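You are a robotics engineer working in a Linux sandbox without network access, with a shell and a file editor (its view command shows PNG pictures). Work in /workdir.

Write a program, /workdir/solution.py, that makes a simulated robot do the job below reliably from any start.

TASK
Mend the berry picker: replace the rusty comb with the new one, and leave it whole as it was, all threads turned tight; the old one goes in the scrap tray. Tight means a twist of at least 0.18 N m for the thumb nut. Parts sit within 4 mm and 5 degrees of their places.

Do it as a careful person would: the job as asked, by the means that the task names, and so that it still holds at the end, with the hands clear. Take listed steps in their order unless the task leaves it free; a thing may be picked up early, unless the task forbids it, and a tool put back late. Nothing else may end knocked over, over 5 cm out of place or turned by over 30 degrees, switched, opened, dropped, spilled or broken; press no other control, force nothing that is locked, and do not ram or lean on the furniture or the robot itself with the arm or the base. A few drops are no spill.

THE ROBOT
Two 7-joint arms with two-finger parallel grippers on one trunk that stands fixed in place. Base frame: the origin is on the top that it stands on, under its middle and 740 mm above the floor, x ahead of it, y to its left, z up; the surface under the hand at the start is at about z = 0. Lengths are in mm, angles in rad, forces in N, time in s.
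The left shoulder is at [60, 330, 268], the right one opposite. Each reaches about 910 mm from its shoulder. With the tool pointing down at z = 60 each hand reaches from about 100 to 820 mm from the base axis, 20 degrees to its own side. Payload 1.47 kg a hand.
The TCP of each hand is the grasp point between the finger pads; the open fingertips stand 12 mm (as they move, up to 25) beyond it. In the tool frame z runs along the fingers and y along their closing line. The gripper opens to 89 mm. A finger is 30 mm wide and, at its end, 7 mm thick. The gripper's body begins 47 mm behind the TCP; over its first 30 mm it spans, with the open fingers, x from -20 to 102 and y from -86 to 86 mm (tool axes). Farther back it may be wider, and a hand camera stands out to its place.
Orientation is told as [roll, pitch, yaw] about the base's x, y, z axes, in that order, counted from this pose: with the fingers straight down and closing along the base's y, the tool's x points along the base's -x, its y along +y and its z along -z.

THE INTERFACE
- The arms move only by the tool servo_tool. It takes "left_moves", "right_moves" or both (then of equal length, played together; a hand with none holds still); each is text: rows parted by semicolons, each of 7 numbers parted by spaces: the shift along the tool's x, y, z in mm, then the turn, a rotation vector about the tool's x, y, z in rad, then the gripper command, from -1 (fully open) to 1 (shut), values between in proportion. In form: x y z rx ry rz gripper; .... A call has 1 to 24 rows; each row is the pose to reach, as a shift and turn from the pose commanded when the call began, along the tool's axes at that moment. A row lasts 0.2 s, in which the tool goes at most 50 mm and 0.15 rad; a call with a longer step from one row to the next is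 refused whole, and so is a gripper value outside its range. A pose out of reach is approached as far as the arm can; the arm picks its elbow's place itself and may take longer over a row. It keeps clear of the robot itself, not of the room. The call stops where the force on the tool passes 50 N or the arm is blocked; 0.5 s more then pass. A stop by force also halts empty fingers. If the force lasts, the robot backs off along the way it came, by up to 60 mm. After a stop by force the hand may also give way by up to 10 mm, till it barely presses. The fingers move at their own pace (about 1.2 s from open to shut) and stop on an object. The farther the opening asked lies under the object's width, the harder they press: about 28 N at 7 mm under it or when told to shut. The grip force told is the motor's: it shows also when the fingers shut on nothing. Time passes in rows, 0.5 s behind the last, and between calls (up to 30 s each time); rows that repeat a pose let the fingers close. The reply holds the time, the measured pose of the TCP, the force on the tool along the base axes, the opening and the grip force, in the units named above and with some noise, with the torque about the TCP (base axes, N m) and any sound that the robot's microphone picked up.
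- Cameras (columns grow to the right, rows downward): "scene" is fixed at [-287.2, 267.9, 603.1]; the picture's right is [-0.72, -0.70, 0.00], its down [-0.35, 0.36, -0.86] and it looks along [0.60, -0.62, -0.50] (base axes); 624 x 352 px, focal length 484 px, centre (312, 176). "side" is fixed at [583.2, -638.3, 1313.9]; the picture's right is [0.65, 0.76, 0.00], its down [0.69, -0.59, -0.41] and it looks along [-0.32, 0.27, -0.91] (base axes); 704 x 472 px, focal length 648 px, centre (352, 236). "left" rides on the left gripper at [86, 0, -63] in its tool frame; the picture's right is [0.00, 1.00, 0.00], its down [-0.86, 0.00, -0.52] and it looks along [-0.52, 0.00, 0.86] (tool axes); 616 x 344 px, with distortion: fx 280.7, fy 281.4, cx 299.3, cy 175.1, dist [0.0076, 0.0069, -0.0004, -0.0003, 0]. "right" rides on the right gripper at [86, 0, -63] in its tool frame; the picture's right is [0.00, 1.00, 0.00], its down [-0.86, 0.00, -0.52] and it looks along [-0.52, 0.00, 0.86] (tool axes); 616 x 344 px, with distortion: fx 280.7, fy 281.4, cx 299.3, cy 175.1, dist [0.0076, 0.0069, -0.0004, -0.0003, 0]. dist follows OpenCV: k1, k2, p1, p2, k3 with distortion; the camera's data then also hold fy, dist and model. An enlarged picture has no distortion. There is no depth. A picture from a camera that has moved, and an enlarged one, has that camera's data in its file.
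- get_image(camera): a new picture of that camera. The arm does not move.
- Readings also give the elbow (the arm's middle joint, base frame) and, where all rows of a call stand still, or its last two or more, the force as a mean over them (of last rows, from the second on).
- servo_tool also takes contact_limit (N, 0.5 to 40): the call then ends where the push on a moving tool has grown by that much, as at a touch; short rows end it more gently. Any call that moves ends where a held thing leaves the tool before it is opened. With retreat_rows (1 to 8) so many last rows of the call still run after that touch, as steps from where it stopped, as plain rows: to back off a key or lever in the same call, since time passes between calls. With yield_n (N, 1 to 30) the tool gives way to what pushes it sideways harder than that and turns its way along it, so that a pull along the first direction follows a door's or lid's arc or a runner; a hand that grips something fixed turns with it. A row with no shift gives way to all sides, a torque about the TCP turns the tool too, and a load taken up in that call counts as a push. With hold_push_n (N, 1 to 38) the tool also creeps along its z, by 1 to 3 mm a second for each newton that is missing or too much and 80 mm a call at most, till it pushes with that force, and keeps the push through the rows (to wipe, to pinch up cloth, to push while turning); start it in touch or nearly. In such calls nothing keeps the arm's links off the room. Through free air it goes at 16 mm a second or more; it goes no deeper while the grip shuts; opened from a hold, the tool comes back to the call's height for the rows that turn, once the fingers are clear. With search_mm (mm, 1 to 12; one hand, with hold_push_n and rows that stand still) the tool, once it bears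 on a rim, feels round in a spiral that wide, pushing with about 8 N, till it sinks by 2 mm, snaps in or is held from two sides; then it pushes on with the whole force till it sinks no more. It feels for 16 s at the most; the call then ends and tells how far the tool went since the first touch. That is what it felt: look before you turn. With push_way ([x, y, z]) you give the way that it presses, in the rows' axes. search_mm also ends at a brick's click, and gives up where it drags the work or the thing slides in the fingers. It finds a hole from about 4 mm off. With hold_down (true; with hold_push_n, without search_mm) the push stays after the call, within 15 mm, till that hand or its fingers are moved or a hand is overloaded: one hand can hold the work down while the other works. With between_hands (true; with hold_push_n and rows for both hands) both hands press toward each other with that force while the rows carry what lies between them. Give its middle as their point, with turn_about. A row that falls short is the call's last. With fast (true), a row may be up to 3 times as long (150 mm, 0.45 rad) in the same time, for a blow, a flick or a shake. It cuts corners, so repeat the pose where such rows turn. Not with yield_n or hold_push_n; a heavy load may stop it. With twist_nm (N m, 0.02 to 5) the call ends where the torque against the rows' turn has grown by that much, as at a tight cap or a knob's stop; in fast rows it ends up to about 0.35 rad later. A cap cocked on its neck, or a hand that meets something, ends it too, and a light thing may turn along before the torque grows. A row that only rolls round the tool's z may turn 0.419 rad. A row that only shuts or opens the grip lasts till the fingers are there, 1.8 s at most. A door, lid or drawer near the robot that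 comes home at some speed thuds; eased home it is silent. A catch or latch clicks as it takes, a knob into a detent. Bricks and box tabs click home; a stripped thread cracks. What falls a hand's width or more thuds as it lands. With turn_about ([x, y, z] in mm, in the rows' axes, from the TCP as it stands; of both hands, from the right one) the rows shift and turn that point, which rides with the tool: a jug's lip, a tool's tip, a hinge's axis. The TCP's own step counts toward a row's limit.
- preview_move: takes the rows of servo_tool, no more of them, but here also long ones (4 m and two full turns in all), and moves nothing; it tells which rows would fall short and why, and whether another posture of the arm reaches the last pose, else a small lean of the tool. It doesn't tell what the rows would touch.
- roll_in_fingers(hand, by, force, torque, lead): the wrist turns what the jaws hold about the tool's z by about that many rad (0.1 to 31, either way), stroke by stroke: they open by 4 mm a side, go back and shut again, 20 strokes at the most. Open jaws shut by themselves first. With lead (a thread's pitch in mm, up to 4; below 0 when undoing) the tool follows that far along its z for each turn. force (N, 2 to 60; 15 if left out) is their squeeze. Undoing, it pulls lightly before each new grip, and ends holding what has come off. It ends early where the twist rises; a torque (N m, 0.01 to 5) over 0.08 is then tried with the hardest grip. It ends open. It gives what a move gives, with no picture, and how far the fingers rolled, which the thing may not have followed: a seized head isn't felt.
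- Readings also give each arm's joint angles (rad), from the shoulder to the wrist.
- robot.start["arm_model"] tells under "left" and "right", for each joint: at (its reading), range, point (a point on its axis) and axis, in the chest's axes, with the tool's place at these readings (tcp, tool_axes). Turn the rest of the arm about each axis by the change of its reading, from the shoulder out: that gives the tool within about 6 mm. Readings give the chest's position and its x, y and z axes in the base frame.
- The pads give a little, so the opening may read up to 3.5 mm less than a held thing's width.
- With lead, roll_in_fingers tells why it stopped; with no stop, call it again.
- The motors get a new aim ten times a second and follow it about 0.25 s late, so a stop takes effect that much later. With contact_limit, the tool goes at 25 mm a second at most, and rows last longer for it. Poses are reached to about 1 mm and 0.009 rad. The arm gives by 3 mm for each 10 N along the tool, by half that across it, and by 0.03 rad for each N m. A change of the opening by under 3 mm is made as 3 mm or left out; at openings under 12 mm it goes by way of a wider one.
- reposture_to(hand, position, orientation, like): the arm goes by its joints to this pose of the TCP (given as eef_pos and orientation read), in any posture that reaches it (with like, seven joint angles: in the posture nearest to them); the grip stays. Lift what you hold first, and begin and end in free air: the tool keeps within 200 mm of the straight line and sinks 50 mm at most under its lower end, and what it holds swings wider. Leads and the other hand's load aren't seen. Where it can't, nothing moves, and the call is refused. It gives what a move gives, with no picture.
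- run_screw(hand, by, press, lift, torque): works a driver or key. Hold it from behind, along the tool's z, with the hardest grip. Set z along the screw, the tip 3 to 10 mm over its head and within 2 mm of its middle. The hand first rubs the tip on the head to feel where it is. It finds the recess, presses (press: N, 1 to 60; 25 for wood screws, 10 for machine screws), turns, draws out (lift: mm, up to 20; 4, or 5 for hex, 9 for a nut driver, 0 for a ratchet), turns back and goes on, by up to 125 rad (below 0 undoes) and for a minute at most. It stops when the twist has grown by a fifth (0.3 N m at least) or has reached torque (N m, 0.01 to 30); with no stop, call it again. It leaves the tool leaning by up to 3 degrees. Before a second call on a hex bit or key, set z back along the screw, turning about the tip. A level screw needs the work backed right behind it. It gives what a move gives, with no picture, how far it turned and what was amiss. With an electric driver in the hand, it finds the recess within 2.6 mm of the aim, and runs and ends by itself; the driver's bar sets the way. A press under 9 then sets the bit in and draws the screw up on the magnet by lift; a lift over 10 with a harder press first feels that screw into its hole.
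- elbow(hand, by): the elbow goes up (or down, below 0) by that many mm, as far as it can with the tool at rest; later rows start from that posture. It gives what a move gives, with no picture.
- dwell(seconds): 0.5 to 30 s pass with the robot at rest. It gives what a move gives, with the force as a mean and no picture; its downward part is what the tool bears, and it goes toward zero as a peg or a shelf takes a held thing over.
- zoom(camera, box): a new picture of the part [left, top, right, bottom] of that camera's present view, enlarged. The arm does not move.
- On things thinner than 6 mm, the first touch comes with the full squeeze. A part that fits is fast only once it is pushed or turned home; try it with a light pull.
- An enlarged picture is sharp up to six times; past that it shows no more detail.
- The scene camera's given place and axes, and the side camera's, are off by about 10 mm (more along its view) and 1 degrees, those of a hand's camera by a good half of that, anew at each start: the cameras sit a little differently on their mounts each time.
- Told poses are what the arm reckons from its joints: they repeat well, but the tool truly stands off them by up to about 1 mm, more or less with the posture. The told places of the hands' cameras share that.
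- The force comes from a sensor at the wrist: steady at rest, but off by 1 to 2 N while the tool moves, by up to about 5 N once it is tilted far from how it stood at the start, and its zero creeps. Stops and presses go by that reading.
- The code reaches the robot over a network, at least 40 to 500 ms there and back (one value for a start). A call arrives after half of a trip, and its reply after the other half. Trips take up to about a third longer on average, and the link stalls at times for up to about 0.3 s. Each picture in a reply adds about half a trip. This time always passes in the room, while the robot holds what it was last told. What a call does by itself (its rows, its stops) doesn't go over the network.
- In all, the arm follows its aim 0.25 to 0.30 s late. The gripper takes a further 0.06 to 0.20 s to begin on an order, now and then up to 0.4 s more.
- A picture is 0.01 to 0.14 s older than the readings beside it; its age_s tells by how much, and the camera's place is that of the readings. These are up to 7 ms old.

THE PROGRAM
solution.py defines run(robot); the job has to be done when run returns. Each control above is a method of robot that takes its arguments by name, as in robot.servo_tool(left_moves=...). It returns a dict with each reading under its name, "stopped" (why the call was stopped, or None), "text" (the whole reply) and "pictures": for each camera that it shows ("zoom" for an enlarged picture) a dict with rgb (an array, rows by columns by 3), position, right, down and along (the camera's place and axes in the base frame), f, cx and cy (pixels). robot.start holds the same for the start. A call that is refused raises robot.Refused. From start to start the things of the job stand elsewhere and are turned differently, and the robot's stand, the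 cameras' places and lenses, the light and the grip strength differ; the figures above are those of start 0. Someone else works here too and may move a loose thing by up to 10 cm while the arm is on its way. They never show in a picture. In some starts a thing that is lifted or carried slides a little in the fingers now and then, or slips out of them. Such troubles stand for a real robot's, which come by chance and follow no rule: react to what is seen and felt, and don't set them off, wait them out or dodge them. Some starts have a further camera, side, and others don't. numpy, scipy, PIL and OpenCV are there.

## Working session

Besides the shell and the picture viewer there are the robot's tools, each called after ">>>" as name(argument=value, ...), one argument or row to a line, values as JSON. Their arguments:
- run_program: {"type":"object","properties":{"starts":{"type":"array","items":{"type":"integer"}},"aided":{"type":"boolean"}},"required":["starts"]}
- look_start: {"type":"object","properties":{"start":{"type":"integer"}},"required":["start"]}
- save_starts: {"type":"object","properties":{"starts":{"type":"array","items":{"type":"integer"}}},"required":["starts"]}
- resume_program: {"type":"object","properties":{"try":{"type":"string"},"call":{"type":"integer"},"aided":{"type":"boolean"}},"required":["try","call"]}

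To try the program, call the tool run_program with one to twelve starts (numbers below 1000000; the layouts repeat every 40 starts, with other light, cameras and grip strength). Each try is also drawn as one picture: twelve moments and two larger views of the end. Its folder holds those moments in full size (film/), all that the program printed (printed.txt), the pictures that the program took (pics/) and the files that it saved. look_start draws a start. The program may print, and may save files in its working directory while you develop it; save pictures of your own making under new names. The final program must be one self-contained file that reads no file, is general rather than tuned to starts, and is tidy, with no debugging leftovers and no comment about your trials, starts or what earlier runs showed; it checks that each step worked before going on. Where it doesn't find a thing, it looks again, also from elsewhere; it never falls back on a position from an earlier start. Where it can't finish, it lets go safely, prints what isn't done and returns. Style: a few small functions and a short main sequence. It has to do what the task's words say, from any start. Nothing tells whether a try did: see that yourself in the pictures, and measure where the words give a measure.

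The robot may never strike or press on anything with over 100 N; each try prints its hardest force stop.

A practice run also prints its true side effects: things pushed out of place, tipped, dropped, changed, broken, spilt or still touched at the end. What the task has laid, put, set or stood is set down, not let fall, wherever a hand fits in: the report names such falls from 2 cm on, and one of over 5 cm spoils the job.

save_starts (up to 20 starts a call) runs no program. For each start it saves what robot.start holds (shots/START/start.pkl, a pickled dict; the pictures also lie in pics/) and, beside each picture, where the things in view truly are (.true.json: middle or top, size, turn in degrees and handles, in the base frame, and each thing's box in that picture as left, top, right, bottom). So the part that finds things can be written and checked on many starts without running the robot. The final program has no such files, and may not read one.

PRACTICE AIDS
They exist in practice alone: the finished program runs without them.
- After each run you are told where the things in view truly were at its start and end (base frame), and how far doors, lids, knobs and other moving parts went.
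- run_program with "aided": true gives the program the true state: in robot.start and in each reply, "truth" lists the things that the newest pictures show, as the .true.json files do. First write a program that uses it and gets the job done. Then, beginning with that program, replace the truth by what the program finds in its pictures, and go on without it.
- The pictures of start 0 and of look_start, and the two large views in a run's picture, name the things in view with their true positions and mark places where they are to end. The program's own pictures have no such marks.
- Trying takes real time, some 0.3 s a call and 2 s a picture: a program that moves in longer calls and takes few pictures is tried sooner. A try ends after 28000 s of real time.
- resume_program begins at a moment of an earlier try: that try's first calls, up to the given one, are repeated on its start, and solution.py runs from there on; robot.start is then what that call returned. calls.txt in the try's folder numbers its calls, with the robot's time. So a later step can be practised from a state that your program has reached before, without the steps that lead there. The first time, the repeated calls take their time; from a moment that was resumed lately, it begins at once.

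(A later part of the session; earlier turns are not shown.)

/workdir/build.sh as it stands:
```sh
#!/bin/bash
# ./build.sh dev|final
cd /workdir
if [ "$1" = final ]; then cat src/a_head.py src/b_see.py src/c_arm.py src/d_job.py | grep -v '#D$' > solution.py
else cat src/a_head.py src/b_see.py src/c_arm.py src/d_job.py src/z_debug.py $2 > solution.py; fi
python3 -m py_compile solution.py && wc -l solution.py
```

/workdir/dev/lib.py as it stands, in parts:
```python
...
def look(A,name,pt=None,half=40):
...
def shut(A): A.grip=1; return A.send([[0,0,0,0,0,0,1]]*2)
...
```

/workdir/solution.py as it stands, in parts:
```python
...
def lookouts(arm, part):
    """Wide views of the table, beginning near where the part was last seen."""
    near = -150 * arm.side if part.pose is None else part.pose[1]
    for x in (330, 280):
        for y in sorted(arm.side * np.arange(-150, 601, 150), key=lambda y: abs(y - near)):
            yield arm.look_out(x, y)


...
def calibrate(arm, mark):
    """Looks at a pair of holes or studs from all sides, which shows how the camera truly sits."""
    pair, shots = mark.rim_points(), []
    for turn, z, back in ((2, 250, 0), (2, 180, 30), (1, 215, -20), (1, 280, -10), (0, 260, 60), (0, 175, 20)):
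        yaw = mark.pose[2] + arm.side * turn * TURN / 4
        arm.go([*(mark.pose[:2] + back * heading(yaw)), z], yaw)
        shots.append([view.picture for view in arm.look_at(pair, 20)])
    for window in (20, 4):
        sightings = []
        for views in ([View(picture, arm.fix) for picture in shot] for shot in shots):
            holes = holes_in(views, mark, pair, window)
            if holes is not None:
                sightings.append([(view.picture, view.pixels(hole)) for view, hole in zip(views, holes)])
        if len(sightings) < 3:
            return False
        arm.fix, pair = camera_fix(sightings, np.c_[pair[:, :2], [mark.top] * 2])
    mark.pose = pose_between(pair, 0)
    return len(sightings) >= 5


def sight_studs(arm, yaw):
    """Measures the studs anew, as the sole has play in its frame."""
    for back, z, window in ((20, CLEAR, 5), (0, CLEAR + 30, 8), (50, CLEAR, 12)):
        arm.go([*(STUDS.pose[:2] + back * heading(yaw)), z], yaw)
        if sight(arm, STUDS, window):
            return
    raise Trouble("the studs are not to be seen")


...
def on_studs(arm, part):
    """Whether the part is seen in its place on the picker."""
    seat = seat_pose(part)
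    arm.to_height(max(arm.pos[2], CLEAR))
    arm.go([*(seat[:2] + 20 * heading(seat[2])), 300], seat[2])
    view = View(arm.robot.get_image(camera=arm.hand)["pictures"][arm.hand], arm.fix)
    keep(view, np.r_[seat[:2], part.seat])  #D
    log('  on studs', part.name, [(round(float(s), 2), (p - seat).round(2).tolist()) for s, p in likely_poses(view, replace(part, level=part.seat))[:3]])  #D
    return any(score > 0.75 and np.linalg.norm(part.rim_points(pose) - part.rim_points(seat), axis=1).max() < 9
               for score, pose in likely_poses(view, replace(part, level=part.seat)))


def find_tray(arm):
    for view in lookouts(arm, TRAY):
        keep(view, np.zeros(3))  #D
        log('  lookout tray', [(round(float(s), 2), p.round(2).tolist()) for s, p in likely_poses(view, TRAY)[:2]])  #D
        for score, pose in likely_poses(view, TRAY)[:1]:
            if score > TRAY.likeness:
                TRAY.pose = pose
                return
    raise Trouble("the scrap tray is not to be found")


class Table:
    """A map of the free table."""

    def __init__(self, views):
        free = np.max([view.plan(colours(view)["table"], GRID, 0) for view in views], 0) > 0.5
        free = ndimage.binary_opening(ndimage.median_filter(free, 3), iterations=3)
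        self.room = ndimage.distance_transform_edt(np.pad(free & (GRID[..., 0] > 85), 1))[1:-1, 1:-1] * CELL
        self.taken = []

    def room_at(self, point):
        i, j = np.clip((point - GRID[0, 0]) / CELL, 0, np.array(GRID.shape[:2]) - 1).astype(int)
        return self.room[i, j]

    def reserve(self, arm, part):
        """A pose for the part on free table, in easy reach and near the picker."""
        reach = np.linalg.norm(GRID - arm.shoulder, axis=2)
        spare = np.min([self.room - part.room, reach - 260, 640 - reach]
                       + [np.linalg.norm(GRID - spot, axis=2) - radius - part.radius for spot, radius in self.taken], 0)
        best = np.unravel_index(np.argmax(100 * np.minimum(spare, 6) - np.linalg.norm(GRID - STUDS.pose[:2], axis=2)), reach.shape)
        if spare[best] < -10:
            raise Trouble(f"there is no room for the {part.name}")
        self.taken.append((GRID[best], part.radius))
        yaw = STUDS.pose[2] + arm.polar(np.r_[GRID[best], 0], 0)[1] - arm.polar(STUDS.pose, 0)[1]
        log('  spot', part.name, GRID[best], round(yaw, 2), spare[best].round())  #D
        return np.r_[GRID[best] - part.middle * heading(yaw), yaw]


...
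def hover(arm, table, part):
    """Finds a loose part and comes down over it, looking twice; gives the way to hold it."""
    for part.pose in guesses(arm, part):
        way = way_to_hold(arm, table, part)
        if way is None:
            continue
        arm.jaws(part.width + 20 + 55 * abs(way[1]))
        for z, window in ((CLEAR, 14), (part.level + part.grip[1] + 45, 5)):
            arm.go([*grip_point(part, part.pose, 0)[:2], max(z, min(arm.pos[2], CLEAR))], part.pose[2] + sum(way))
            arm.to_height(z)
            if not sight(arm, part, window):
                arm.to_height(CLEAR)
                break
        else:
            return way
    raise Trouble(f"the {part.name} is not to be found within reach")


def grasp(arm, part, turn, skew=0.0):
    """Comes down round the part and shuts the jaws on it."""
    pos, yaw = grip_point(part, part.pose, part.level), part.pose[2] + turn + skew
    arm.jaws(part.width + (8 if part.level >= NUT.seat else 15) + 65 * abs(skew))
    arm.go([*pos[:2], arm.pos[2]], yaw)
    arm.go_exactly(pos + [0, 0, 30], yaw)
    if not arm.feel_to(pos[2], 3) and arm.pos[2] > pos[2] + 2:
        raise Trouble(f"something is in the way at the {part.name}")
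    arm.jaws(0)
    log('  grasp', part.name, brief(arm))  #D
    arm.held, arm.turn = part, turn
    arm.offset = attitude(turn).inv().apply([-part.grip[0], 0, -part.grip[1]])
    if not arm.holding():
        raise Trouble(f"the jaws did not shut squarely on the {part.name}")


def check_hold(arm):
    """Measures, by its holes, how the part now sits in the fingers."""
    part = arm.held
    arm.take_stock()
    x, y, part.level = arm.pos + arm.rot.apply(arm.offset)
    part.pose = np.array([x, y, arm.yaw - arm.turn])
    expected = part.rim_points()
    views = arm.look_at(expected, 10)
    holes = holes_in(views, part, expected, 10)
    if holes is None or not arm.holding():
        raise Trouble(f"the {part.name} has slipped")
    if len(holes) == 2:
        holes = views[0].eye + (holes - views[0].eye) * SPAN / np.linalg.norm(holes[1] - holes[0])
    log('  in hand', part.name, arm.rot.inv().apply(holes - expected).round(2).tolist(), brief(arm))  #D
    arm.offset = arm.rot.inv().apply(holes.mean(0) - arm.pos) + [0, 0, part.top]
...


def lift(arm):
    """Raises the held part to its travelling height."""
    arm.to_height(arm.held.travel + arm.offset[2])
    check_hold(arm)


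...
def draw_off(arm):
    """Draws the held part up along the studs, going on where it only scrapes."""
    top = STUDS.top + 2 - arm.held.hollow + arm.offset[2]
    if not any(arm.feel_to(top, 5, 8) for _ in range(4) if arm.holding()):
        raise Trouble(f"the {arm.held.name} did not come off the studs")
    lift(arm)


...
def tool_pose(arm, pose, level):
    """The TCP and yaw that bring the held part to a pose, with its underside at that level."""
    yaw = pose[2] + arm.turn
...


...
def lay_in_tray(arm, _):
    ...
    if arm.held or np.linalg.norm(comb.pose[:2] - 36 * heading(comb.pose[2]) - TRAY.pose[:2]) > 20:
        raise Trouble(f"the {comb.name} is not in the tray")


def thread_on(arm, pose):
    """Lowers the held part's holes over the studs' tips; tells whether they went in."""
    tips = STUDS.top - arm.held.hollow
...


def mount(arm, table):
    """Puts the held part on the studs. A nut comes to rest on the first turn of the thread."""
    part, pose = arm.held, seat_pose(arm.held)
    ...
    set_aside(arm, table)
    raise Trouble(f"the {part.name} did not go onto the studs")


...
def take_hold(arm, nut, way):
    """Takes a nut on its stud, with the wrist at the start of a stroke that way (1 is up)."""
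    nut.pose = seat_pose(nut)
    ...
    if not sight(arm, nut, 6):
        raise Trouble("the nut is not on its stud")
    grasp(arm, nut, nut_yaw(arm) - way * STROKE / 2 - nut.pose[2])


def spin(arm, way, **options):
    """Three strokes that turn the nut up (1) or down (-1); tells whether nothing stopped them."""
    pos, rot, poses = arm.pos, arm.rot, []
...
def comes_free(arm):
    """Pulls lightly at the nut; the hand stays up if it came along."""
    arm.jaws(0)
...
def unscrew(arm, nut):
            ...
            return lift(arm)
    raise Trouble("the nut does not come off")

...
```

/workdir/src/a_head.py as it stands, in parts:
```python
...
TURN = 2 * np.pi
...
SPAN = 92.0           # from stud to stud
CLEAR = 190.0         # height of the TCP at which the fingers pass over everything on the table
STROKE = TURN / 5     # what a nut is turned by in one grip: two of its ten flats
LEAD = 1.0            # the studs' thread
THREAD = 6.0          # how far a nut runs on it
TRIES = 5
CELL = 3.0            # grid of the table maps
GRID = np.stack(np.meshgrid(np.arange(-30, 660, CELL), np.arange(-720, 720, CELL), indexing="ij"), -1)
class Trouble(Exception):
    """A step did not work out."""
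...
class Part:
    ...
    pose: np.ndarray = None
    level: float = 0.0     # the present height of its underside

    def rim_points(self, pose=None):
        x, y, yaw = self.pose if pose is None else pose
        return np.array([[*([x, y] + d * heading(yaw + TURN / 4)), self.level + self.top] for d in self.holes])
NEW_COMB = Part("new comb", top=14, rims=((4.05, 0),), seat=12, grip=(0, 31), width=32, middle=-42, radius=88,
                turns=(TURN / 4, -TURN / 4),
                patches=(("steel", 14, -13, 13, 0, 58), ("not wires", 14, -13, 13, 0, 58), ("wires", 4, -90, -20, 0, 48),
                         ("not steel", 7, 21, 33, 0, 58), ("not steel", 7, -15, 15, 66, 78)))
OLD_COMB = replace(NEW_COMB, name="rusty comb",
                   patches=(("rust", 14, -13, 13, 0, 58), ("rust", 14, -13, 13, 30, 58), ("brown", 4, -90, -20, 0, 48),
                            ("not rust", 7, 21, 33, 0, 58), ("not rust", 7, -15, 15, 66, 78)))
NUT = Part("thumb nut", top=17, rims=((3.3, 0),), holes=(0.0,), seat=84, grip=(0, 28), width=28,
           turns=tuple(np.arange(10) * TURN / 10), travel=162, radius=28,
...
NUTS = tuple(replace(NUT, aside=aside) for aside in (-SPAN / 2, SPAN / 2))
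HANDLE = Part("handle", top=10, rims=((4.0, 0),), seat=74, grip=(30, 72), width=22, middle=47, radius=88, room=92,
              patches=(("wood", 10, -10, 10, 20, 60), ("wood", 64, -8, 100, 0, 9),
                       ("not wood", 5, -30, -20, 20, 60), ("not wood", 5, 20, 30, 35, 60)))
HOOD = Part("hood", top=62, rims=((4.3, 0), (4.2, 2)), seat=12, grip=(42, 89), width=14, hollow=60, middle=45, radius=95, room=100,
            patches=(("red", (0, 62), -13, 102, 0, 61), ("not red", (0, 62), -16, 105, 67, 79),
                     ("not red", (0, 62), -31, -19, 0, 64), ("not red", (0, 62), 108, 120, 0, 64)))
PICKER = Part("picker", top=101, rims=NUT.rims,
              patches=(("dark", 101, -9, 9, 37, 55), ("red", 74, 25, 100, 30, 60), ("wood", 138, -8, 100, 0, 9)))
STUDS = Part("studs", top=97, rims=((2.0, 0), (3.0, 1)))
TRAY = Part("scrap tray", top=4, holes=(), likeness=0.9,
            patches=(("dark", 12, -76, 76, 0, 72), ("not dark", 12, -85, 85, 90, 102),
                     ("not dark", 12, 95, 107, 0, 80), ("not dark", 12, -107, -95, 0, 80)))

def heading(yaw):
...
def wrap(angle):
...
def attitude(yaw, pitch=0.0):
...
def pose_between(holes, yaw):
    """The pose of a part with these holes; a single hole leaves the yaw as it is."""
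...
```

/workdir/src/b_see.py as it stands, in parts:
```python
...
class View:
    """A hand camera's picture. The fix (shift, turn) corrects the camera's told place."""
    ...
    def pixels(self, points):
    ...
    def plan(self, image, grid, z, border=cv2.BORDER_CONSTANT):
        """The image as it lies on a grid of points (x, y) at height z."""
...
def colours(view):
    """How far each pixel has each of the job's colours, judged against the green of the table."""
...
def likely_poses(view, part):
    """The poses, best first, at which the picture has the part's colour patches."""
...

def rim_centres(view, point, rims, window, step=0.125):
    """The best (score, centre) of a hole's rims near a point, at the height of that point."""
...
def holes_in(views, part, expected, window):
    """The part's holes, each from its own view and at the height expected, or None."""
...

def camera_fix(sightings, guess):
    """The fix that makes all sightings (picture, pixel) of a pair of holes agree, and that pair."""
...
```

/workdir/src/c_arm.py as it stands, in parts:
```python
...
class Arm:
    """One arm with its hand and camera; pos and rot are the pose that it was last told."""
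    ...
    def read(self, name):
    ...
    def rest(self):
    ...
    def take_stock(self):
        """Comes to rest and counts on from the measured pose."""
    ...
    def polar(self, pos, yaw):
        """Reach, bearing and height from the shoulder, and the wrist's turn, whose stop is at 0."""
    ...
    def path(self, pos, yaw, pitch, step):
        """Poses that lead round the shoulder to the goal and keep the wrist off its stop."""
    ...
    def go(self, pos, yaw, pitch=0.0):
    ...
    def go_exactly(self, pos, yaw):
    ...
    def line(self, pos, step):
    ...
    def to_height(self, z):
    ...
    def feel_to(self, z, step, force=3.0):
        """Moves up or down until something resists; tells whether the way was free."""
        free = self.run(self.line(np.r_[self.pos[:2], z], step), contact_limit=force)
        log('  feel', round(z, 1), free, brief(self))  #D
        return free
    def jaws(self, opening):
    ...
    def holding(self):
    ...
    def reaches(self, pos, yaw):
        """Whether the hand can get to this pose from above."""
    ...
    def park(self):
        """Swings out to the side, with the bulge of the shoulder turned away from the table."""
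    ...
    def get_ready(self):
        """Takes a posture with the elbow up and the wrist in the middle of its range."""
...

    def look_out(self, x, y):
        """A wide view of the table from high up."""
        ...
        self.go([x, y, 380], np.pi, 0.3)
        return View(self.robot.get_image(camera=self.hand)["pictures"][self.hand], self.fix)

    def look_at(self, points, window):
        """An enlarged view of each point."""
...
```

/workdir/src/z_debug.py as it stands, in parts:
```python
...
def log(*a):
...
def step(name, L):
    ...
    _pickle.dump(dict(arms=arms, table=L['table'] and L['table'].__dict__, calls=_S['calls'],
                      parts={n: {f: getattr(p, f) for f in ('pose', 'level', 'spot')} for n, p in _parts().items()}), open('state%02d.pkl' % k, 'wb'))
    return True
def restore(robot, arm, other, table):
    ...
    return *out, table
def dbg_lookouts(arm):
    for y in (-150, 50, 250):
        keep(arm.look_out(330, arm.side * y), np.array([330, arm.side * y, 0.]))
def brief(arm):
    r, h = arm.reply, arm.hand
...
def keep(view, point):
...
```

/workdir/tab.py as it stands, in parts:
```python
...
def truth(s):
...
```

View /tmp/m.png

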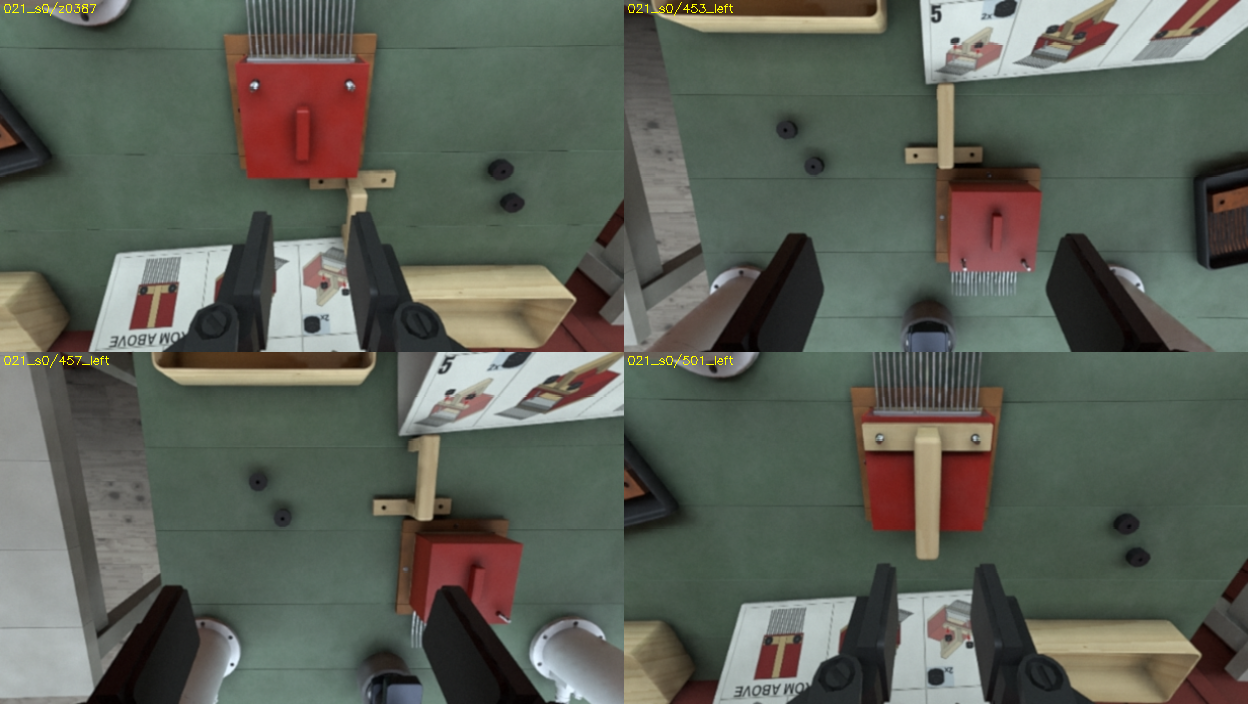

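```bash
cd /workdir && cat > src/d_job.py <<'E'


# ---------------------------------------------------------------- finding

def lookouts(arm, part):
    """Wide views of the table, beginning near where the part was last seen."""
    near = -150 * arm.side if part.pose is None else part.pose[1]
    for x in (330, 260):
        for y in sorted(arm.side * np.arange(-150, 601, 150), key=lambda y: abs(y - near)):
            yield arm.look_out(x, y)


def guesses(arm, part, levels=(0.0,)):
    """Poses and levels to try: where the part was last seen, then wherever a wide view shows its like."""
    if part.pose is not None:
        yield part.pose, part.level
    for view in lookouts(arm, part):
        keep(view, np.zeros(3))  #D
        found = [(score - level / 2000, pose, level) for level in levels
                 for score, pose in likely_poses(view, replace(part, level=level))]
        found.sort(key=lambda guess: -guess[0])
        log('  lookout', part.name, [(round(float(s), 2), p.round(2).tolist(), l) for s, p, l in found[:4]])  #D
        yield from ((pose, level) for score, pose, level in found[:4] if score > max(part.likeness, found[0][0] - 0.08))


def sight(arm, part, window):
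    """Measures the part's pose from where the hand is; gives the camera's place and the holes, or None."""
    expected = part.rim_points()
    views = arm.look_at(expected, window)
    holes = holes_in(views, part, expected, window)
    if holes is None:
        return None
    part.pose = pose_between(holes, part.pose[2])
    return views[0].eye, holes


def close_in(arm, part, turn):
    """Comes down over a part in two looks, which also tell how high it lies; tells whether it is there."""
    sightings, grip = [], part.level + part.grip[1]
    for z, window in ((max(CLEAR, grip + 110), 14), (grip + 50, 9)):
        arm.go([*grip_point(part, part.pose, 0)[:2], max(z, CLEAR + part.level / 2)], part.pose[2] + turn)
        sightings.append(arm.feel_to(z, 5, 5) and sight(arm, part, window))
        if not sightings[-1]:
            arm.to_height(max(arm.pos[2], CLEAR))
            return False
    rise = rise_of(sightings)
    log('  rise', part.name, part.level, rise)  #D
    if abs(rise) > 2.5:
        part.pose, part.level = pose_between(raised(*sightings[-1], rise), part.pose[2]), max(part.level + rise, 0)
    return True


def calibrate(arm, mark):
    """Looks at a pair of holes or studs from all sides, which shows how the camera truly sits."""
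    pair, shots = mark.rim_points(), []
    for turn, z, back in ((2, 250, 0), (2, 180, 30), (1, 215, -20), (1, 280, -10), (0, 260, 60), (0, 175, 20)):
        yaw = mark.pose[2] + arm.side * turn * TURN / 4
        arm.go([*(mark.pose[:2] + back * heading(yaw)), z], yaw)
        shots.append([view.picture for view in arm.look_at(pair, 20)])
    fix = arm.fix
    for window in (20, 3):
        sightings = []
        for views in ([View(picture, fix) for picture in shot] for shot in shots):
            holes = holes_in(views, mark, pair, window)
            if holes is not None:
                sightings.append([(view.picture, view.pixels(hole)) for view, hole in zip(views, holes)])
        if len(sightings) < 4:
            return False
        fix, pair = camera_fix(sightings, np.c_[pair[:, :2], [mark.top] * 2])
    arm.fix, STUDS.pose = fix, pose_between(pair, 0)
    return True


def sight_studs(arm, turn):
    """Measures the studs anew, as the sole has play in its frame."""
    yaw = STUDS.pose[2] + turn
    for back, z, window in ((20, CLEAR, 5), (0, CLEAR + 30, 8), (50, CLEAR, 12)):
        arm.go([*(STUDS.pose[:2] + back * heading(yaw)), z], yaw)
        if sight(arm, STUDS, window):
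            return
    raise Trouble("the studs are not to be seen")


def seat_pose(part):
    return STUDS.pose + np.r_[part.aside * heading(STUDS.pose[2] + TURN / 4), 0]


def on_studs(arm, part):
    """Whether the part is seen in its place on the picker."""
    seat = seat_pose(part)
    arm.to_height(max(arm.pos[2], CLEAR + 30))
    arm.go([*(seat[:2] - 20 * heading(seat[2])), 300], seat[2])
    view = arm.look()
    keep(view, np.r_[seat[:2], part.seat])  #D
    log('  on studs', part.name, [(round(float(s), 2), (p - seat).round(2).tolist()) for s, p in likely_poses(view, replace(part, level=part.seat))[:4]])  #D
    return any(score > 0.78 and np.linalg.norm(part.rim_points(pose) - part.rim_points(seat), axis=1).max() < 11
               for score, pose in likely_poses(view, replace(part, level=part.seat)))


def find_tray(arm):
    for view in lookouts(arm, TRAY):
        keep(view, np.zeros(3))  #D
        log('  lookout tray', [(round(float(s), 2), p.round(2).tolist()) for s, p in likely_poses(view, TRAY)[:1]])  #D
        pose = best_pose([view], TRAY)
        if pose is not None:
            TRAY.pose = pose
            return
    raise Trouble("the scrap tray is not to be found")


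class Table:
    """A map of the free table."""

    def __init__(self, views):
        free = np.max([view.plan(colours(view)["table"], GRID, 0) for view in views], 0) > 0.5
        free = ndimage.binary_opening(ndimage.median_filter(free, 3), iterations=3) & (GRID[..., 0] > 85)
        self.room = ndimage.distance_transform_edt(np.pad(free, 1))[1:-1, 1:-1] * CELL
        self.taken = []

    def room_at(self, point):
        i, j = np.clip((point - GRID[0, 0]) / CELL, 0, np.array(GRID.shape[:2]) - 1).astype(int)
        return self.room[i, j]

    def reserve(self, arm, part):
        """A pose for the part on free table, in easy reach and near the picker."""
        reach = np.linalg.norm(GRID - arm.shoulder, axis=2)
        spare = np.min([self.room - part.room, reach - 260, 640 - reach]
                       + [np.linalg.norm(GRID - spot, axis=2) - radius - part.radius for spot, radius in self.taken], 0)
        merit = 100 * np.minimum(spare, 6) - np.linalg.norm(GRID - STUDS.pose[:2], axis=2)
        best = np.unravel_index(np.argmax(merit), merit.shape)
        if spare[best] < -15:
            raise Trouble(f"there is no room for the {part.name}")
        self.taken.append((GRID[best], part.radius))
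        yaw = STUDS.pose[2] + arm.polar(np.r_[GRID[best], 0], 0)[1] - arm.polar(STUDS.pose, 0)[1]
        log('  spot', part.name, GRID[best], round(yaw, 2), spare[best].round())  #D
        return np.r_[GRID[best] - part.middle * heading(yaw), yaw]


# ---------------------------------------------------------------- taking

def grip_point(part, pose, level):
    return np.r_[pose[:2] + part.grip[0] * heading(pose[2]), level + part.grip[1]]


def way_to_hold(arm, table, part):
    """The turn and skew of the best grip in reach, or None. Jaws that come askew turn the part as they shut."""
    pos = grip_point(part, part.pose, part.level)

    def cost(way):
        yaw = part.pose[2] + sum(way)
        camera_room = min(table.room_at(pos[:2] - 125 * heading(yaw)), 40)
        return 300 * abs(way[1]) - camera_room + 5 * abs(arm.polar(pos, yaw)[3] - np.pi) + 100 * part.missed.count(way)

    for turn, skew in sorted(itertools.product(part.turns, (0, 0.25, -0.25, 0.5, -0.5, 0.75, -0.75)), key=cost):
        if arm.reaches(pos, part.pose[2] + turn + skew):
            log('  way', part.name, round(turn, 2), skew)  #D
            return turn, skew
    return None


def grasp(arm, part, turn, skew=0.0):
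    """Comes down round the part and shuts the jaws on it."""
    pos, yaw = grip_point(part, part.pose, part.level), part.pose[2] + turn + skew
    arm.jaws(part.width + (8 if part.mounted and part in NUTS else 15) + 65 * abs(skew))
    arm.go([*pos[:2], arm.pos[2]], yaw)
    arm.go_exactly(pos + [0, 0, 35], yaw)
    if not arm.feel_to(pos[2], 3) and arm.pos[2] > pos[2] + 3:
        part.missed += ((turn, skew),)
        raise Trouble(f"something is in the way at the {part.name}")
    arm.jaws(0)
    log('  grasp', part.name, brief(arm))  #D
    arm.held, arm.turn = part, turn
    arm.offset = attitude(turn).inv().apply([-part.grip[0], 0, -part.grip[1]])
    if not arm.holding():
        raise Trouble(f"the jaws did not shut squarely on the {part.name}")


def check_hold(arm):
    """Measures, by its holes, how the part now sits in the fingers."""
    part = arm.held
    arm.take_stock()
    x, y, part.level = arm.pos + arm.rot.apply(arm.offset)
    part.pose = np.array([x, y, arm.yaw - arm.turn])
    expected = part.rim_points()
    views = arm.look_at(expected, 12)
    holes = holes_in(views, part, expected, 12)
    if not arm.holding():
        raise Trouble(f"the {part.name} has slipped out")
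    if holes is not None:
        holes = raised(views[0].eye, holes, rise_of([(views[0].eye, holes)]))
        log('  in hand', part.name, arm.rot.inv().apply(holes - expected).round(2).tolist(), brief(arm))  #D
        arm.offset = arm.rot.inv().apply(holes.mean(0) - arm.pos) + [0, 0, part.top]
        arm.turn = wrap(arm.yaw - pose_between(holes, part.pose[2])[2])


def lift(arm):
    """Raises the held part to its travelling height."""
    arm.to_height(arm.held.travel + arm.offset[2])
    arm.held.mounted = False
    check_hold(arm)
    if arm.held.travel + arm.offset[2] > arm.pos[2] + 2:
        arm.to_height(arm.held.travel + arm.offset[2])


def pick_up(arm, table, part):
    """Finds a loose part, on the table or on top of something, and lifts it."""
    for part.pose, part.level in guesses(arm, part, (0.0, HOOD.top + 6)):
        way = way_to_hold(arm, table, part)
        if way is None:
            continue
        arm.jaws(part.width + 20 + 55 * abs(way[1]))
        if close_in(arm, part, sum(way)):
            grasp(arm, part, *way)
            return lift(arm)
    raise Trouble(f"the {part.name} is not to be found within reach")


def draw_off(arm):
    """Draws the held part up along the studs, going on where it only scrapes."""
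    top = STUDS.top + 2 - arm.held.hollow + arm.offset[2]
    if not any(arm.feel_to(top, 5, 8) for _ in range(4) if arm.holding()):
        raise Trouble(f"the {arm.held.name} did not come off the studs")
    lift(arm)


def turn_at_studs(arm, table, part):
    """The yaw of the tool, counted from the picker's, with which the part will be held there."""
    if part in NUTS:
        return nut_turn(arm)
    return (part.pose is not None and way_to_hold(arm, table, part) or part.turns)[0]


def lift_off(arm, table, part):
    part.pose, part.level = STUDS.pose, part.seat
    turn = turn_at_studs(arm, table, part)
    sight_studs(arm, turn)
    part.pose = STUDS.pose
    grasp(arm, part, turn)
    draw_off(arm)


# ---------------------------------------------------------------- putting

def tool_pose(arm, pose, level):
    """The TCP and yaw that bring the held part to a pose, with its underside at that level."""
    yaw = pose[2] + arm.turn
    return np.r_[pose[:2], level] - attitude(yaw).apply(arm.offset), yaw


def lower(arm, level):
    """Lowers the held part until it bears; tells how far over this level that is."""
    z = level + arm.offset[2]
    if arm.pos[2] < z + 12 or arm.feel_to(z + 10, 4, 4):
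        arm.feel_to(z - 4, 1.2)
    if not arm.holding():
        raise Trouble(f"the {arm.held.name} has slipped out")
    return arm.pos[2] - z


def release(arm, pose, level):
    part, arm.held = arm.held, None
    part.pose, part.level = pose, level
    arm.jaws(part.width + 9)
    arm.to_height(max(arm.pos[2], CLEAR))


def set_down(arm, pose, level, within):
    """Sets the held part down at a pose, unless it meets something on the way; tells whether it did."""
    arm.go(*tool_pose(arm, pose, arm.held.travel))
    check_hold(arm)
    if lower(arm, level) > within:
        lift(arm)
        return False
    release(arm, pose, level)
    return True


def set_aside(arm, table):
    part = arm.held
    while part.spot is None or not set_down(arm, part.spot, 0.0, 12):
        part.spot = table.reserve(arm, part)


def lay_in_tray(arm, _):
    comb = arm.held
    for yaw in sorted(TRAY.pose[2] + np.arange(4) * TURN / 4, key=lambda yaw: abs(wrap(yaw + arm.turn - arm.yaw))):
        pose = np.r_[TRAY.pose[:2] + 36 * heading(yaw), yaw]
        if arm.reaches(*tool_pose(arm, pose, TRAY.top)):
            set_down(arm, pose, TRAY.top, 8)
            break
    find_tray(arm)
    if arm.held or np.linalg.norm(comb.pose[:2] - 36 * heading(comb.pose[2]) - TRAY.pose[:2]) > 20:
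        raise Trouble(f"the {comb.name} is not in the tray")


def thread_on(arm, pose):
    """Lowers the held part's holes over the studs' tips; tells whether they went in."""
    tips = STUDS.top - arm.held.hollow
    if arm.held is NEW_COMB:  # the tines swing round behind the studs, well away from the robot
        over = np.r_[pose[:2] + 45 * heading(pose[2]), arm.pos[2]]
        arm.go(over, arm.polar(arm.pos, arm.yaw)[3] + arm.polar(over, 0)[1])
        arm.go(over, pose[2] + arm.turn)
    arm.go(*tool_pose(arm, pose, arm.held.travel))
    check_hold(arm)
    arm.go(*tool_pose(arm, pose, tips + 9))
    arm.go_exactly(*tool_pose(arm, pose, tips + 3))
    if not arm.feel_to(tips - 5.5 + arm.offset[2], 1.0, 2.5) and arm.holding():
        arm.run([(arm.pos, arm.rot)] * 2, hold_push_n=6, search_mm=4)
        log('  search', brief(arm))  #D
        arm.take_stock()
    return arm.holding() and arm.pos[2] < tips - 4 + arm.offset[2]


def mount(arm, table):
    """Puts the held part on the studs. A nut comes to rest on the first turn of the thread."""
    part, pose = arm.held, seat_pose(arm.held)
    level = part.seat + THREAD * (part in NUTS)
    if part in NUTS:
        arm.turn = nut_turn(arm)
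    if not (thread_on(arm, pose) and lower(arm, level) < 4):
        draw_off(arm)
        set_aside(arm, table)
        raise Trouble(f"the {part.name} did not go onto the studs")
    part.mounted = True
    release(arm, pose, level)


# ---------------------------------------------------------------- the nuts

def nut_turn(arm):
    """The tool's yaw, counted from the picker's, at which the fingers pass beside the handle."""
    return min((TURN / 4, -TURN / 4), key=lambda turn: abs(arm.polar(STUDS.pose, STUDS.pose[2] + turn)[3] - np.pi))


def take_hold(arm, nut, way):
    """Takes a nut on its stud, with the wrist at the start of a stroke that way (1 is up)."""
    nut.pose = seat_pose(nut)
    arm.jaws(nut.width + 8)
    if not close_in(arm, nut, nut_turn(arm)):
        raise Trouble("the nut is not on its stud")
    grasp(arm, nut, nut_turn(arm) - way * STROKE / 2)
    arm.held = None


def spin(arm, nut, way, **options):
    """Three strokes that turn the nut up (1) or down (-1); tells whether nothing stopped them."""
    pos, rot, poses = arm.pos, arm.rot, []
    for _ in range(3):
        nut.level = np.clip(nut.level + way * LEAD * STROKE / TURN, nut.seat - 0.5, nut.seat + THREAD + 0.5)
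        end = np.r_[pos[:2], nut.level + nut.grip[1]]
        turned = [Rotation.from_euler("z", way * (STROKE - 0.002) * k / 3) * rot for k in range(4)]
        poses += list(zip(np.linspace(pos, end, 4), turned)) + [(end, r) for r in turned[::-1]]
        pos = end
    arm.grip = 1 - (nut.width + 8) / 44.4
    free = arm.run(poses, ([1.0] * 4 + [arm.grip] * 4) * 3, **options)
    log('  spin', free, brief(arm))  #D
    return free


def comes_free(arm):
    """Pulls lightly at the nut; the hand stays up if it came along."""
    arm.jaws(0)
    arm.rest()
    z, before = arm.pos[2], arm.read("force")[2]
    arm.to_height(z + 2.5)
    arm.rest()
    log('  pull', before, brief(arm))  #D
    if before - arm.read("force")[2] < 2.5 and arm.feel_to(z + 12, 2):
        return True
    arm.to_height(z)
    return False


def unscrew(arm, _, nut):
    take_hold(arm, nut, 1)
    for _ in range(16):
        if not spin(arm, nut, 1):
            break
        if nut.level > nut.seat + THREAD + 0.4 and comes_free(arm):
            arm.held = nut
            return lift(arm)
    raise Trouble("the nut does not come off")


def tighten(arm, nut):
    """Runs a nut down till it bears, then turns it with a twist well over the one asked for."""
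    take_hold(arm, nut, -1)
    if all(spin(arm, nut, -1, twist_nm=0.12) for _ in range(15)) or nut.level > nut.seat + 2:
        raise Trouble("the nut did not come down on the handle")
    nut.level, firm = nut.seat, 0
    for _ in range(TRIES):
        arm.jaws(nut.width + 8)
        arm.go(grip_point(nut, nut.pose, nut.seat), nut.pose[2] + nut_turn(arm) + 0.4)
        arm.reply = arm.robot.roll_in_fingers(hand=arm.hand, by=0.8, force=30, torque=0.4, lead=LEAD)
        log('  roll', brief(arm))  #D
        firm += "rose to the torque" in arm.reply["text"]
        arm.take_stock()
        if firm == 2:
            arm.grip = 1 - arm.read("width") / 44.4
            return arm.to_height(CLEAR)
    raise Trouble("the nut did not get tight")


# ---------------------------------------------------------------- the job

def remove(arm, table, part):
    """Takes a part off the picker, or from where it fell, and puts it away."""
    if not arm.held:
        (pick_up if not part.mounted else unscrew if part in NUTS else lift_off)(arm, table, part)
    (lay_in_tray if part is OLD_COMB else set_aside)(arm, table)


def fit(arm, table, part):
    """Fetches a part and puts it in its place on the picker."""
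    if not (part.mounted or arm.held):
        sight_studs(arm, turn_at_studs(arm, table, part))
        pick_up(arm, table, part)
    if arm.held:
        mount(arm, table)
    if part in NUTS:
        tighten(arm, part)


def persist(step, arm, table, part):
    """Repeats a step until it works, seeing after each mishap what has become of the part."""
    for _ in range(TRIES):
        try:
            return step(arm, table, part)
        except Trouble as trouble:
            last = trouble
            log('  TROUBLE', trouble, brief(arm))  #D
        if arm.holding():
            continue
        if arm.held:
            below = arm.pos + arm.rot.apply(arm.offset)
            part.pose, part.level, arm.held = np.r_[below[:2], arm.yaw - arm.turn], 0.0, None
        arm.jaws(max(arm.read("width"), part.width + 9))
        was_mounted, part.mounted = part.mounted, on_studs(arm, part)
        if part.mounted and not (was_mounted and part.level):
            part.level = part.seat + THREAD * (part in NUTS)
    raise last


def call_up(arms, mark, *places):
    """Readies the arm that has the mark and the places at the easiest distance, and parks the other."""
    arm, other = sorted(arms, key=lambda a: max(abs(np.linalg.norm(p[:2] - a.shoulder) - 480) for p in (mark.pose, *places)))
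    if not arm.ready:
        other.park()
        arm.get_ready()
    if not (arm.fix.any() or calibrate(arm, mark) or calibrate(arm, mark)):
        raise Trouble(f"the {arm.hand} hand's camera does not find the {mark.name}")
    return arm


def find_picker(arms):
    scout, other = sorted(arms, key=lambda arm: abs(arm.pos[1]))
    other.park()
    scout.get_ready()
    for PICKER.pose, _ in guesses(scout, PICKER):
        if scout.reaches(np.r_[PICKER.pose[:2], CLEAR], PICKER.pose[2]) and calibrate(scout, PICKER):
            return call_up(arms, PICKER)
    raise Trouble("the picker is not to be found")


def survey(arm):
    """Notes where the new comb and the tray lie, and keeps room free for the parts that come off."""
    views = [arm.look_out(330, arm.side * y) for y in (-150, 50, 250)]
    table = Table(views)
    NEW_COMB.pose = NEW_COMB.spot = best_pose(views, NEW_COMB)
    TRAY.pose = best_pose(views, TRAY)
    log('  survey', NEW_COMB.pose, TRAY.pose)  #D
    if TRAY.pose is None:
        find_tray(arm)
    for part in (HOOD, HANDLE, *NUTS):
        part.spot = table.reserve(arm, part)
    return table


def let_go(arm):
    """Sets down what the hand holds right where it is, and lifts the hand clear."""
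    if arm.holding():
        arm.feel_to(arm.offset[2] - 4, 2)
    arm.held = None
    arm.jaws(arm.read("width") + 9)
    arm.feel_to(max(arm.pos[2], 300), 5, 10)


def run(robot):
    arms = arm, other = [Arm(robot, "left"), Arm(robot, "right")]
    table = None
    if step('survey', locals()):
        arm = find_picker(arms)
        other = arms[arm is arms[0]]
        table = survey(arm)
    arm, other, table = restore(robot, arm, other, table)
    for part in (*NUTS, HANDLE, HOOD):
        if step(part.name + ' off', locals()):
            persist(remove, arm, table, part)
    if step('scrap', locals()):
        on_studs(arm, OLD_COMB)  #D
        scrapper = call_up(arms, STUDS, TRAY.pose)
        find_tray(scrapper)
        persist(remove, scrapper, table, OLD_COMB)
        call_up(arms, STUDS)
        on_studs(arm, OLD_COMB)  #D
    for part in (NEW_COMB, HOOD, HANDLE, *NUTS):
        if step(part.name + ' on', locals()):
            persist(fit, arm, table, part)
            on_studs(arm, part)  #D
    if step('test', locals()):
        dbg_breakaway(arm)
    arm.look_out(330, 0)
E
python3 - <<'E'
p='/workdir/src/a_head.py'; s=open(p).read()
s=s.replace("""    level: float = 0.0     # the present height of its underside
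""","""    level: float = 0.0     # the present height of its underside
    mounted: bool = True
    missed: tuple = ()     # the ways to hold it that met with something
""")
s=s.replace("""                turns=(TURN / 4, -TURN / 4),
""","""                turns=(TURN / 4, -TURN / 4), mounted=False,
""")
s=s.replace('OLD_COMB = replace(NEW_COMB, name="rusty comb",','OLD_COMB = replace(NEW_COMB, name="rusty comb", mounted=True,')
s=s.replace("holes=(0.0,), seat=84,","holes=(0.0,), seat=84, level=84,")
s=s.replace("""            patches=(("dark", 12, -76, 76, 0, 72), ("not dark", 12, -85, 85, 90, 102),
""","""            patches=(("dark", 12, -76, 76, 64, 76), ("dark", 12, 68, 80, 0, 72), ("dark", 12, -80, -68, 0, 72),
                     ("not table", 12, -70, 70, 0, 66), ("not dark", 12, -85, 85, 90, 102),
""")
open(p,'w').write(s)
p='/workdir/src/b_see.py'; s=open(p).read()
s=s.replace("def rim_centres(",'''def best_pose(views, part):
    """The pose at which the views show the part best, or None."""
    found = [match for view in views for match in likely_poses(view, part)[:1] if match[0] > part.likeness]
    return max(found, key=lambda match: match[0])[1] if found else None


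def rim_centres(''')
s=s.replace("def camera_fix(",'''def raised(eye, holes, rise):
    """Where holes seen from the eye lie if they are that much higher than was thought."""
    return holes + (eye - holes) * rise / (eye[2] - holes[:, 2:])


def rise_of(sightings):
    """How much higher holes must lie for their sightings (eye, holes) to agree with each other and the span."""
    def misfit(rise):
        seen = np.array([raised(eye, holes, rise) for eye, holes in sightings])
        spans = np.linalg.norm(np.diff(seen, axis=1), axis=2)
        return (np.diff(seen, axis=0) ** 2).sum() + ((spans - SPAN) ** 2).sum() + 1e-6 * rise ** 2

    return min(np.arange(-100, 101) / 4, key=misfit)


def camera_fix(''')
open(p,'w').write(s)
p='/workdir/src/c_arm.py'; s=open(p).read()
s=s.replace("""        return View(self.robot.get_image(camera=self.hand)["pictures"][self.hand], self.fix)
""","""        return self.look()
""")
s=s.replace("""    def look_out(self, x, y):""","""    def look(self):
        self.rest()
        return View(self.robot.get_image(camera=self.hand)["pictures"][self.hand], self.fix)

    def look_out(self, x, y):""")
s=s.replace("""        free = self.run(self.line(np.r_[self.pos[:2], z], step), contact_limit=force)
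""","""        free = abs(z - self.pos[2]) < 0.1 or self.run(self.line(np.r_[self.pos[:2], z], step), contact_limit=force)
""")
open(p,'w').write(s)
p='/workdir/src/z_debug.py'; s=open(p).read()
s=s.replace("('pose', 'level', 'spot')","('pose', 'level', 'spot', 'mounted', 'missed')")
s=s[:s.index("def dbg_lookouts")]+'''def dbg_breakaway(arm):
    for nut in NUTS:
        take_hold(arm, nut, 1); arm.rest(); t0 = arm.read('ft_torque')[2]; out = []
        for k in range(10):
            arm.run([(arm.pos, Rotation.from_euler('z', 0.04) * arm.rot)] * 3); out.append((round(arm.read('ft_torque')[2] - t0, 2), float(arm.read('width'))))
        log('  BREAK', [o[0] for o in out], [o[1] for o in out][::3])
        arm.jaws(36); arm.to_height(CLEAR)
'''+s[s.index("def brief"):]
open(p,'w').write(s)
E
cd /workdir; ./build.sh dev; python3 - <<'E'
import sys,glob,pickle; sys.path.insert(0,'/workdir'); import tab
exec(''.join(open(f'/workdir/src/{n}.py').read() for n in ('a_head','b_see','c_arm','d_job')))
np.set_printoptions(precision=2,suppress=True,linewidth=200)
for d in sorted(glob.glob('/workdir/runs/017_*')):
    s=int(d.split('start')[1]); T={t['name']:t for t in tab.truth(s)}
    V=[View(pickle.load(open(f'{d}/survey{k}.pkl','rb'))['pic'],np.zeros(6)) for k in range(3)]
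    c=np.array(T['scrap tray']['centre'][:2]); out=[]
    for v in V:
        L=likely_poses(v,TRAY); out.append((round(float(max([s for s,p in L if np.linalg.norm(p[:2]-c)<30]+[0])),2),round(float(max([s for s,p in L if np.linalg.norm(p[:2]-c)>=30]+[0])),2)))
    L=likely_poses(V[0],PICKER)
    print(s,out,'picker',[round(float(s),2) for s,p in L[:3]],L[0][1],'comb',best_pose(V,NEW_COMB),T['new comb']['yaw'])
import os
for f in sorted(glob.glob('/workdir/runs/021_start0/z*.pkl')):
    d=pickle.load(open(f,'rb'))
for s in range(40):
    T={t['name']:t for t in tab.truth(s)}
    if 'scrap tray' in T:
        p=np.array(T['picker sole']['centre'][:2])-[45,0]; c=np.array(T['scrap tray']['centre'][:2])
        print(s,[round(max(abs(np.linalg.norm(q-sh)-480) for q in (p,c))) for sh in ([60,330],[60,-330])],end='; ')
E
```

```text
975 solution.pyTraceback (most recent call last):
  File "<stdin>", line 11, in <module>
IndexError: list index out of range
```

```bash
cd /workdir; grep -c 'def brief' src/z_debug.py; cat > dev/t10.py <<'E'
import sys,glob,pickle; sys.path.insert(0,'/workdir'); import tab
exec(''.join(open(f'/workdir/src/{n}.py').read() for n in ('a_head','b_see','c_arm','d_job')))
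np.set_printoptions(precision=2,suppress=True,linewidth=200)
for d in sorted(glob.glob('/workdir/runs/017_*')):
    s=int(d.split('start')[1]); T={t['name']:t for t in tab.truth(s)}
    V=[View(pickle.load(open(f'{d}/survey{k}.pkl','rb'))['pic'],np.zeros(6)) for k in range(3)]
    def tf(part,c): 
        out=[]
        for v in V:
            L=likely_poses(v,part); out.append('%.2f/%.2f'%(max([s for s,p in L if np.linalg.norm(p[:2]-c)<30]+[0]),max([s for s,p in L if np.linalg.norm(p[:2]-c)>=30]+[0])))
        return ' '.join(out)
    n=T['new comb']; c=np.array(n['centre'][:2])+42.5*heading(np.radians(n['yaw']+90))
    print(s,'tray',tf(TRAY,np.array(T['scrap tray']['centre'][:2])),'| picker',tf(PICKER,np.array(T['picker sole']['centre'][:2])-[45,0]),'| comb',tf(NEW_COMB,c))
for s in range(40):
    T={t['name']:t for t in tab.truth(s)}
    if 'scrap tray' in T:
        p=np.array(T['picker sole']['centre'][:2])-[45,0]; c=np.array(T['scrap tray']['centre'][:2])
        print(s,[round(max(abs(np.linalg.norm(q-sh)-480) for q in (p,c))) for sh in ([60,330],[60,-330])],end='; ')
E
python3 dev/t10.py
```

```text
1
13 tray 0.93/0.56 0.96/0.57 0.96/0.55 | picker 0.00/0.00 0.00/0.00 0.92/0.00 | comb 0.00/0.00 0.97/0.81 0.98/0.72
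14 tray 0.00/0.67 0.00/0.69 0.96/0.00 | picker 0.00/0.00 0.00/0.60 0.94/0.00 | comb 0.00/0.65 0.88/0.83 0.98/0.82
17 tray 0.00/0.67 0.00/0.69 0.96/0.63 | picker 0.00/0.00 0.64/0.00 0.94/0.00 | comb 0.00/0.63 0.96/0.67 0.98/0.70
21 tray 0.96/0.60 0.94/0.60 0.96/0.60 | picker 0.00/0.00 0.00/0.00 0.93/0.00 | comb 0.00/0.77 0.73/0.73 0.97/0.83
22 tray 0.90/0.59 0.96/0.57 0.91/0.56 | picker 0.00/0.00 0.00/0.00 0.93/0.00 | comb 0.00/0.76 0.86/0.76 0.95/0.82
27 tray 0.00/0.68 0.00/0.69 0.97/0.61 | picker 0.00/0.00 0.00/0.61 0.96/0.00 | comb 0.00/0.64 0.94/0.81 0.98/0.73
33 tray 0.00/0.68 0.00/0.68 0.94/0.59 | picker 0.00/0.00 0.62/0.61 0.96/0.00 | comb 0.00/0.62 0.00/0.81 0.96/0.76
34 tray 0.00/0.68 0.00/0.68 0.93/0.62 | picker 0.00/0.00 0.00/0.65 0.95/0.00 | comb 0.00/0.66 0.94/0.80 0.97/0.81
35 tray 0.95/0.63 0.94/0.60 0.96/0.58 | picker 0.00/0.00 0.00/0.00 0.91/0.58 | comb 0.00/0.82 0.91/0.77 0.98/0.82
6 tray 0.95/0.56 0.94/0.56 0.94/0.58 | picker 0.00/0.00 0.00/0.00 0.91/0.00 | comb 0.00/0.00 0.96/0.69 0.95/0.69
8 tray 0.00/0.68 0.00/0.71 0.74/0.60 | picker 0.00/0.00 0.64/0.56 0.95/0.00 | comb 0.00/0.65 0.94/0.70 0.98/0.75
9 tray 0.99/0.59 0.98/0.61 0.96/0.62 | picker 0.00/0.00 0.00/0.00 0.92/0.00 | comb 0.00/0.79 0.80/0.84 0.92/0.83
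0 [404, 225]; 1 [301, 254]; 2 [398, 225]; 4 [301, 242]; 5 [301, 130]; 6 [301, 221]; 7 [301, 183]; 8 [365, 293]; 9 [301, 207]; 10 [301, 200]; Traceback (most recent call last):
  File "/workdir/dev/t10.py", line 17, in <module>
    p=np.array(T['picker sole']['centre'][:2])-[45,0]; c=np.array(T['scrap tray']['centre'][:2])
               ~^^^^^^^^^^^^^^^
KeyError: 'picker sole'
```

```bash
cd /workdir; python3 - <<'E'
import tab,numpy as np
for s in range(40):
    T={t['name']:t for t in tab.truth(s)}
    if 'scrap tray' in T and 'picker sole' in T:
        p=np.array(T['picker sole']['centre'][:2])-[45,0]; c=np.array(T['scrap tray']['centre'][:2])
        print(s,c.astype(int).tolist(),round(np.linalg.norm(c-[60,-330])),[round(max(abs(np.linalg.norm(q-sh)-480) for q in (p,c))) for sh in ([60,330],[60,-330])],end='; ')
    else: print(s,'?',end='; ')
E
```

```text
0 [222, -539] 264 [404, 225]; 1 [188, -144] 226 [301, 254]; 2 [263, -524] 281 [398, 225]; 3 ?; 4 [188, -129] 238 [301, 242]; 5 [373, -173] 350 [301, 130]; 6 [212, -120] 259 [301, 221]; 7 [316, -179] 297 [301, 183]; 8 [95, -514] 187 [365, 293]; 9 [274, -160] 273 [301, 207]; 10 [269, -143] 280 [301, 200]; 11 ?; 12 ?; 13 [228, -137] 256 [301, 224]; 14 [236, -523] 261 [391, 225]; 15 [299, -480] 282 [365, 225]; 16 [148, -520] 209 [375, 271]; 17 [152, -534] 224 [389, 256]; 18 [218, -512] 241 [377, 239]; 19 [176, -534] 235 [392, 245]; 20 [275, -145] 284 [301, 196]; 21 [354, -180] 330 [301, 150]; 22 [197, -170] 211 [301, 269]; 23 [272, -157] 274 [301, 206]; 24 [222, -529] 257 [394, 225]; 25 [223, -502] 237 [368, 243]; 26 [208, -527] 246 [390, 234]; 27 [219, -503] 235 [368, 245]; 28 [215, -538] 259 [402, 225]; 29 [275, -179] 263 [301, 217]; 30 [269, -493] 265 [369, 225]; 31 [272, -532] 293 [408, 225]; 32 [236, -530] 266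 [398, 225]; 33 [172, -517] 218 [374, 262]; 34 [158, -496] 193 [352, 287]; 35 [262, -174] 255 [301, 225]; 36 [221, -535] 261 [400, 225]; 37 [254, -515] 268 [387, 225]; 38 [260, -490] 256 [364, 225]; 39 [246, -505] 255 [375, 225]; 
```

```bash
cd /workdir && python3 - <<'E'
p='src/d_job.py'; s=open(p).read()
a=s.index("def call_up("); b=s.index("def survey(")
s=s[:a]+'''def call_up(arm, other):
    """Parks the other arm and readies this one."""
    if not arm.ready:
        other.park()
        arm.get_ready()


def find_picker(arms):
    """Finds the picker; gives the arms, first the one that has it at the easier distance."""
    scout, other = sorted(arms, key=lambda arm: abs(arm.pos[1]))
    call_up(scout, other)
    for pose, _ in guesses(scout, PICKER):
        arm, other = sorted(arms, key=lambda arm: abs(arm.polar(pose, 0)[0] - 480))
        call_up(arm, other)
        PICKER.pose = pose
        if calibrate(arm, PICKER):
            return arm, other
        call_up(*sorted(arms, key=lambda arm: arm is not scout))
    raise Trouble("the picker is not to be found")


'''+s[b:]
s=s.replace("""    if TRAY.pose is None:
        find_tray(arm)
    for part in (HOOD""","""    for part in (HOOD""")
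s=s.replace("def let_go(arm):",'''def scrap(arm, other, table):
    """Lays the rusty comb in the tray, with the other arm if the tray is beyond this one."""
    helper = TRAY.pose is None or arm.polar(TRAY.pose, 0)[0] > 700
    if helper:
        call_up(other, arm)
        if not (calibrate(other, STUDS) or calibrate(other, STUDS)):
            raise Trouble(f"the {other.hand} hand's camera does not find the studs")
    find_tray(other if helper else arm)
    persist(remove, other if helper else arm, table, OLD_COMB)
    call_up(arm, other)


def let_go(arm):''')
s=s.replace("""        arm = find_picker(arms)
        other = arms[arm is arms[0]]
""","""        arm, other = find_picker(arms)
""")
s=s.replace("""        scrapper = call_up(arms, STUDS, TRAY.pose)
        find_tray(scrapper)
        persist(remove, scrapper, table, OLD_COMB)
        call_up(arms, STUDS)
""","""        scrap(arm, other, table)
""")
open(p,'w').write(s)
p='src/a_head.py'; s=open(p).read()
s=s.replace("holes=(), likeness=0.9,","holes=(), likeness=0.85,")
open(p,'w').write(s)
E
./build.sh dev; python3 -m pyflakes solution.py 2>/dev/null | head
```

```text
981 solution.py
```

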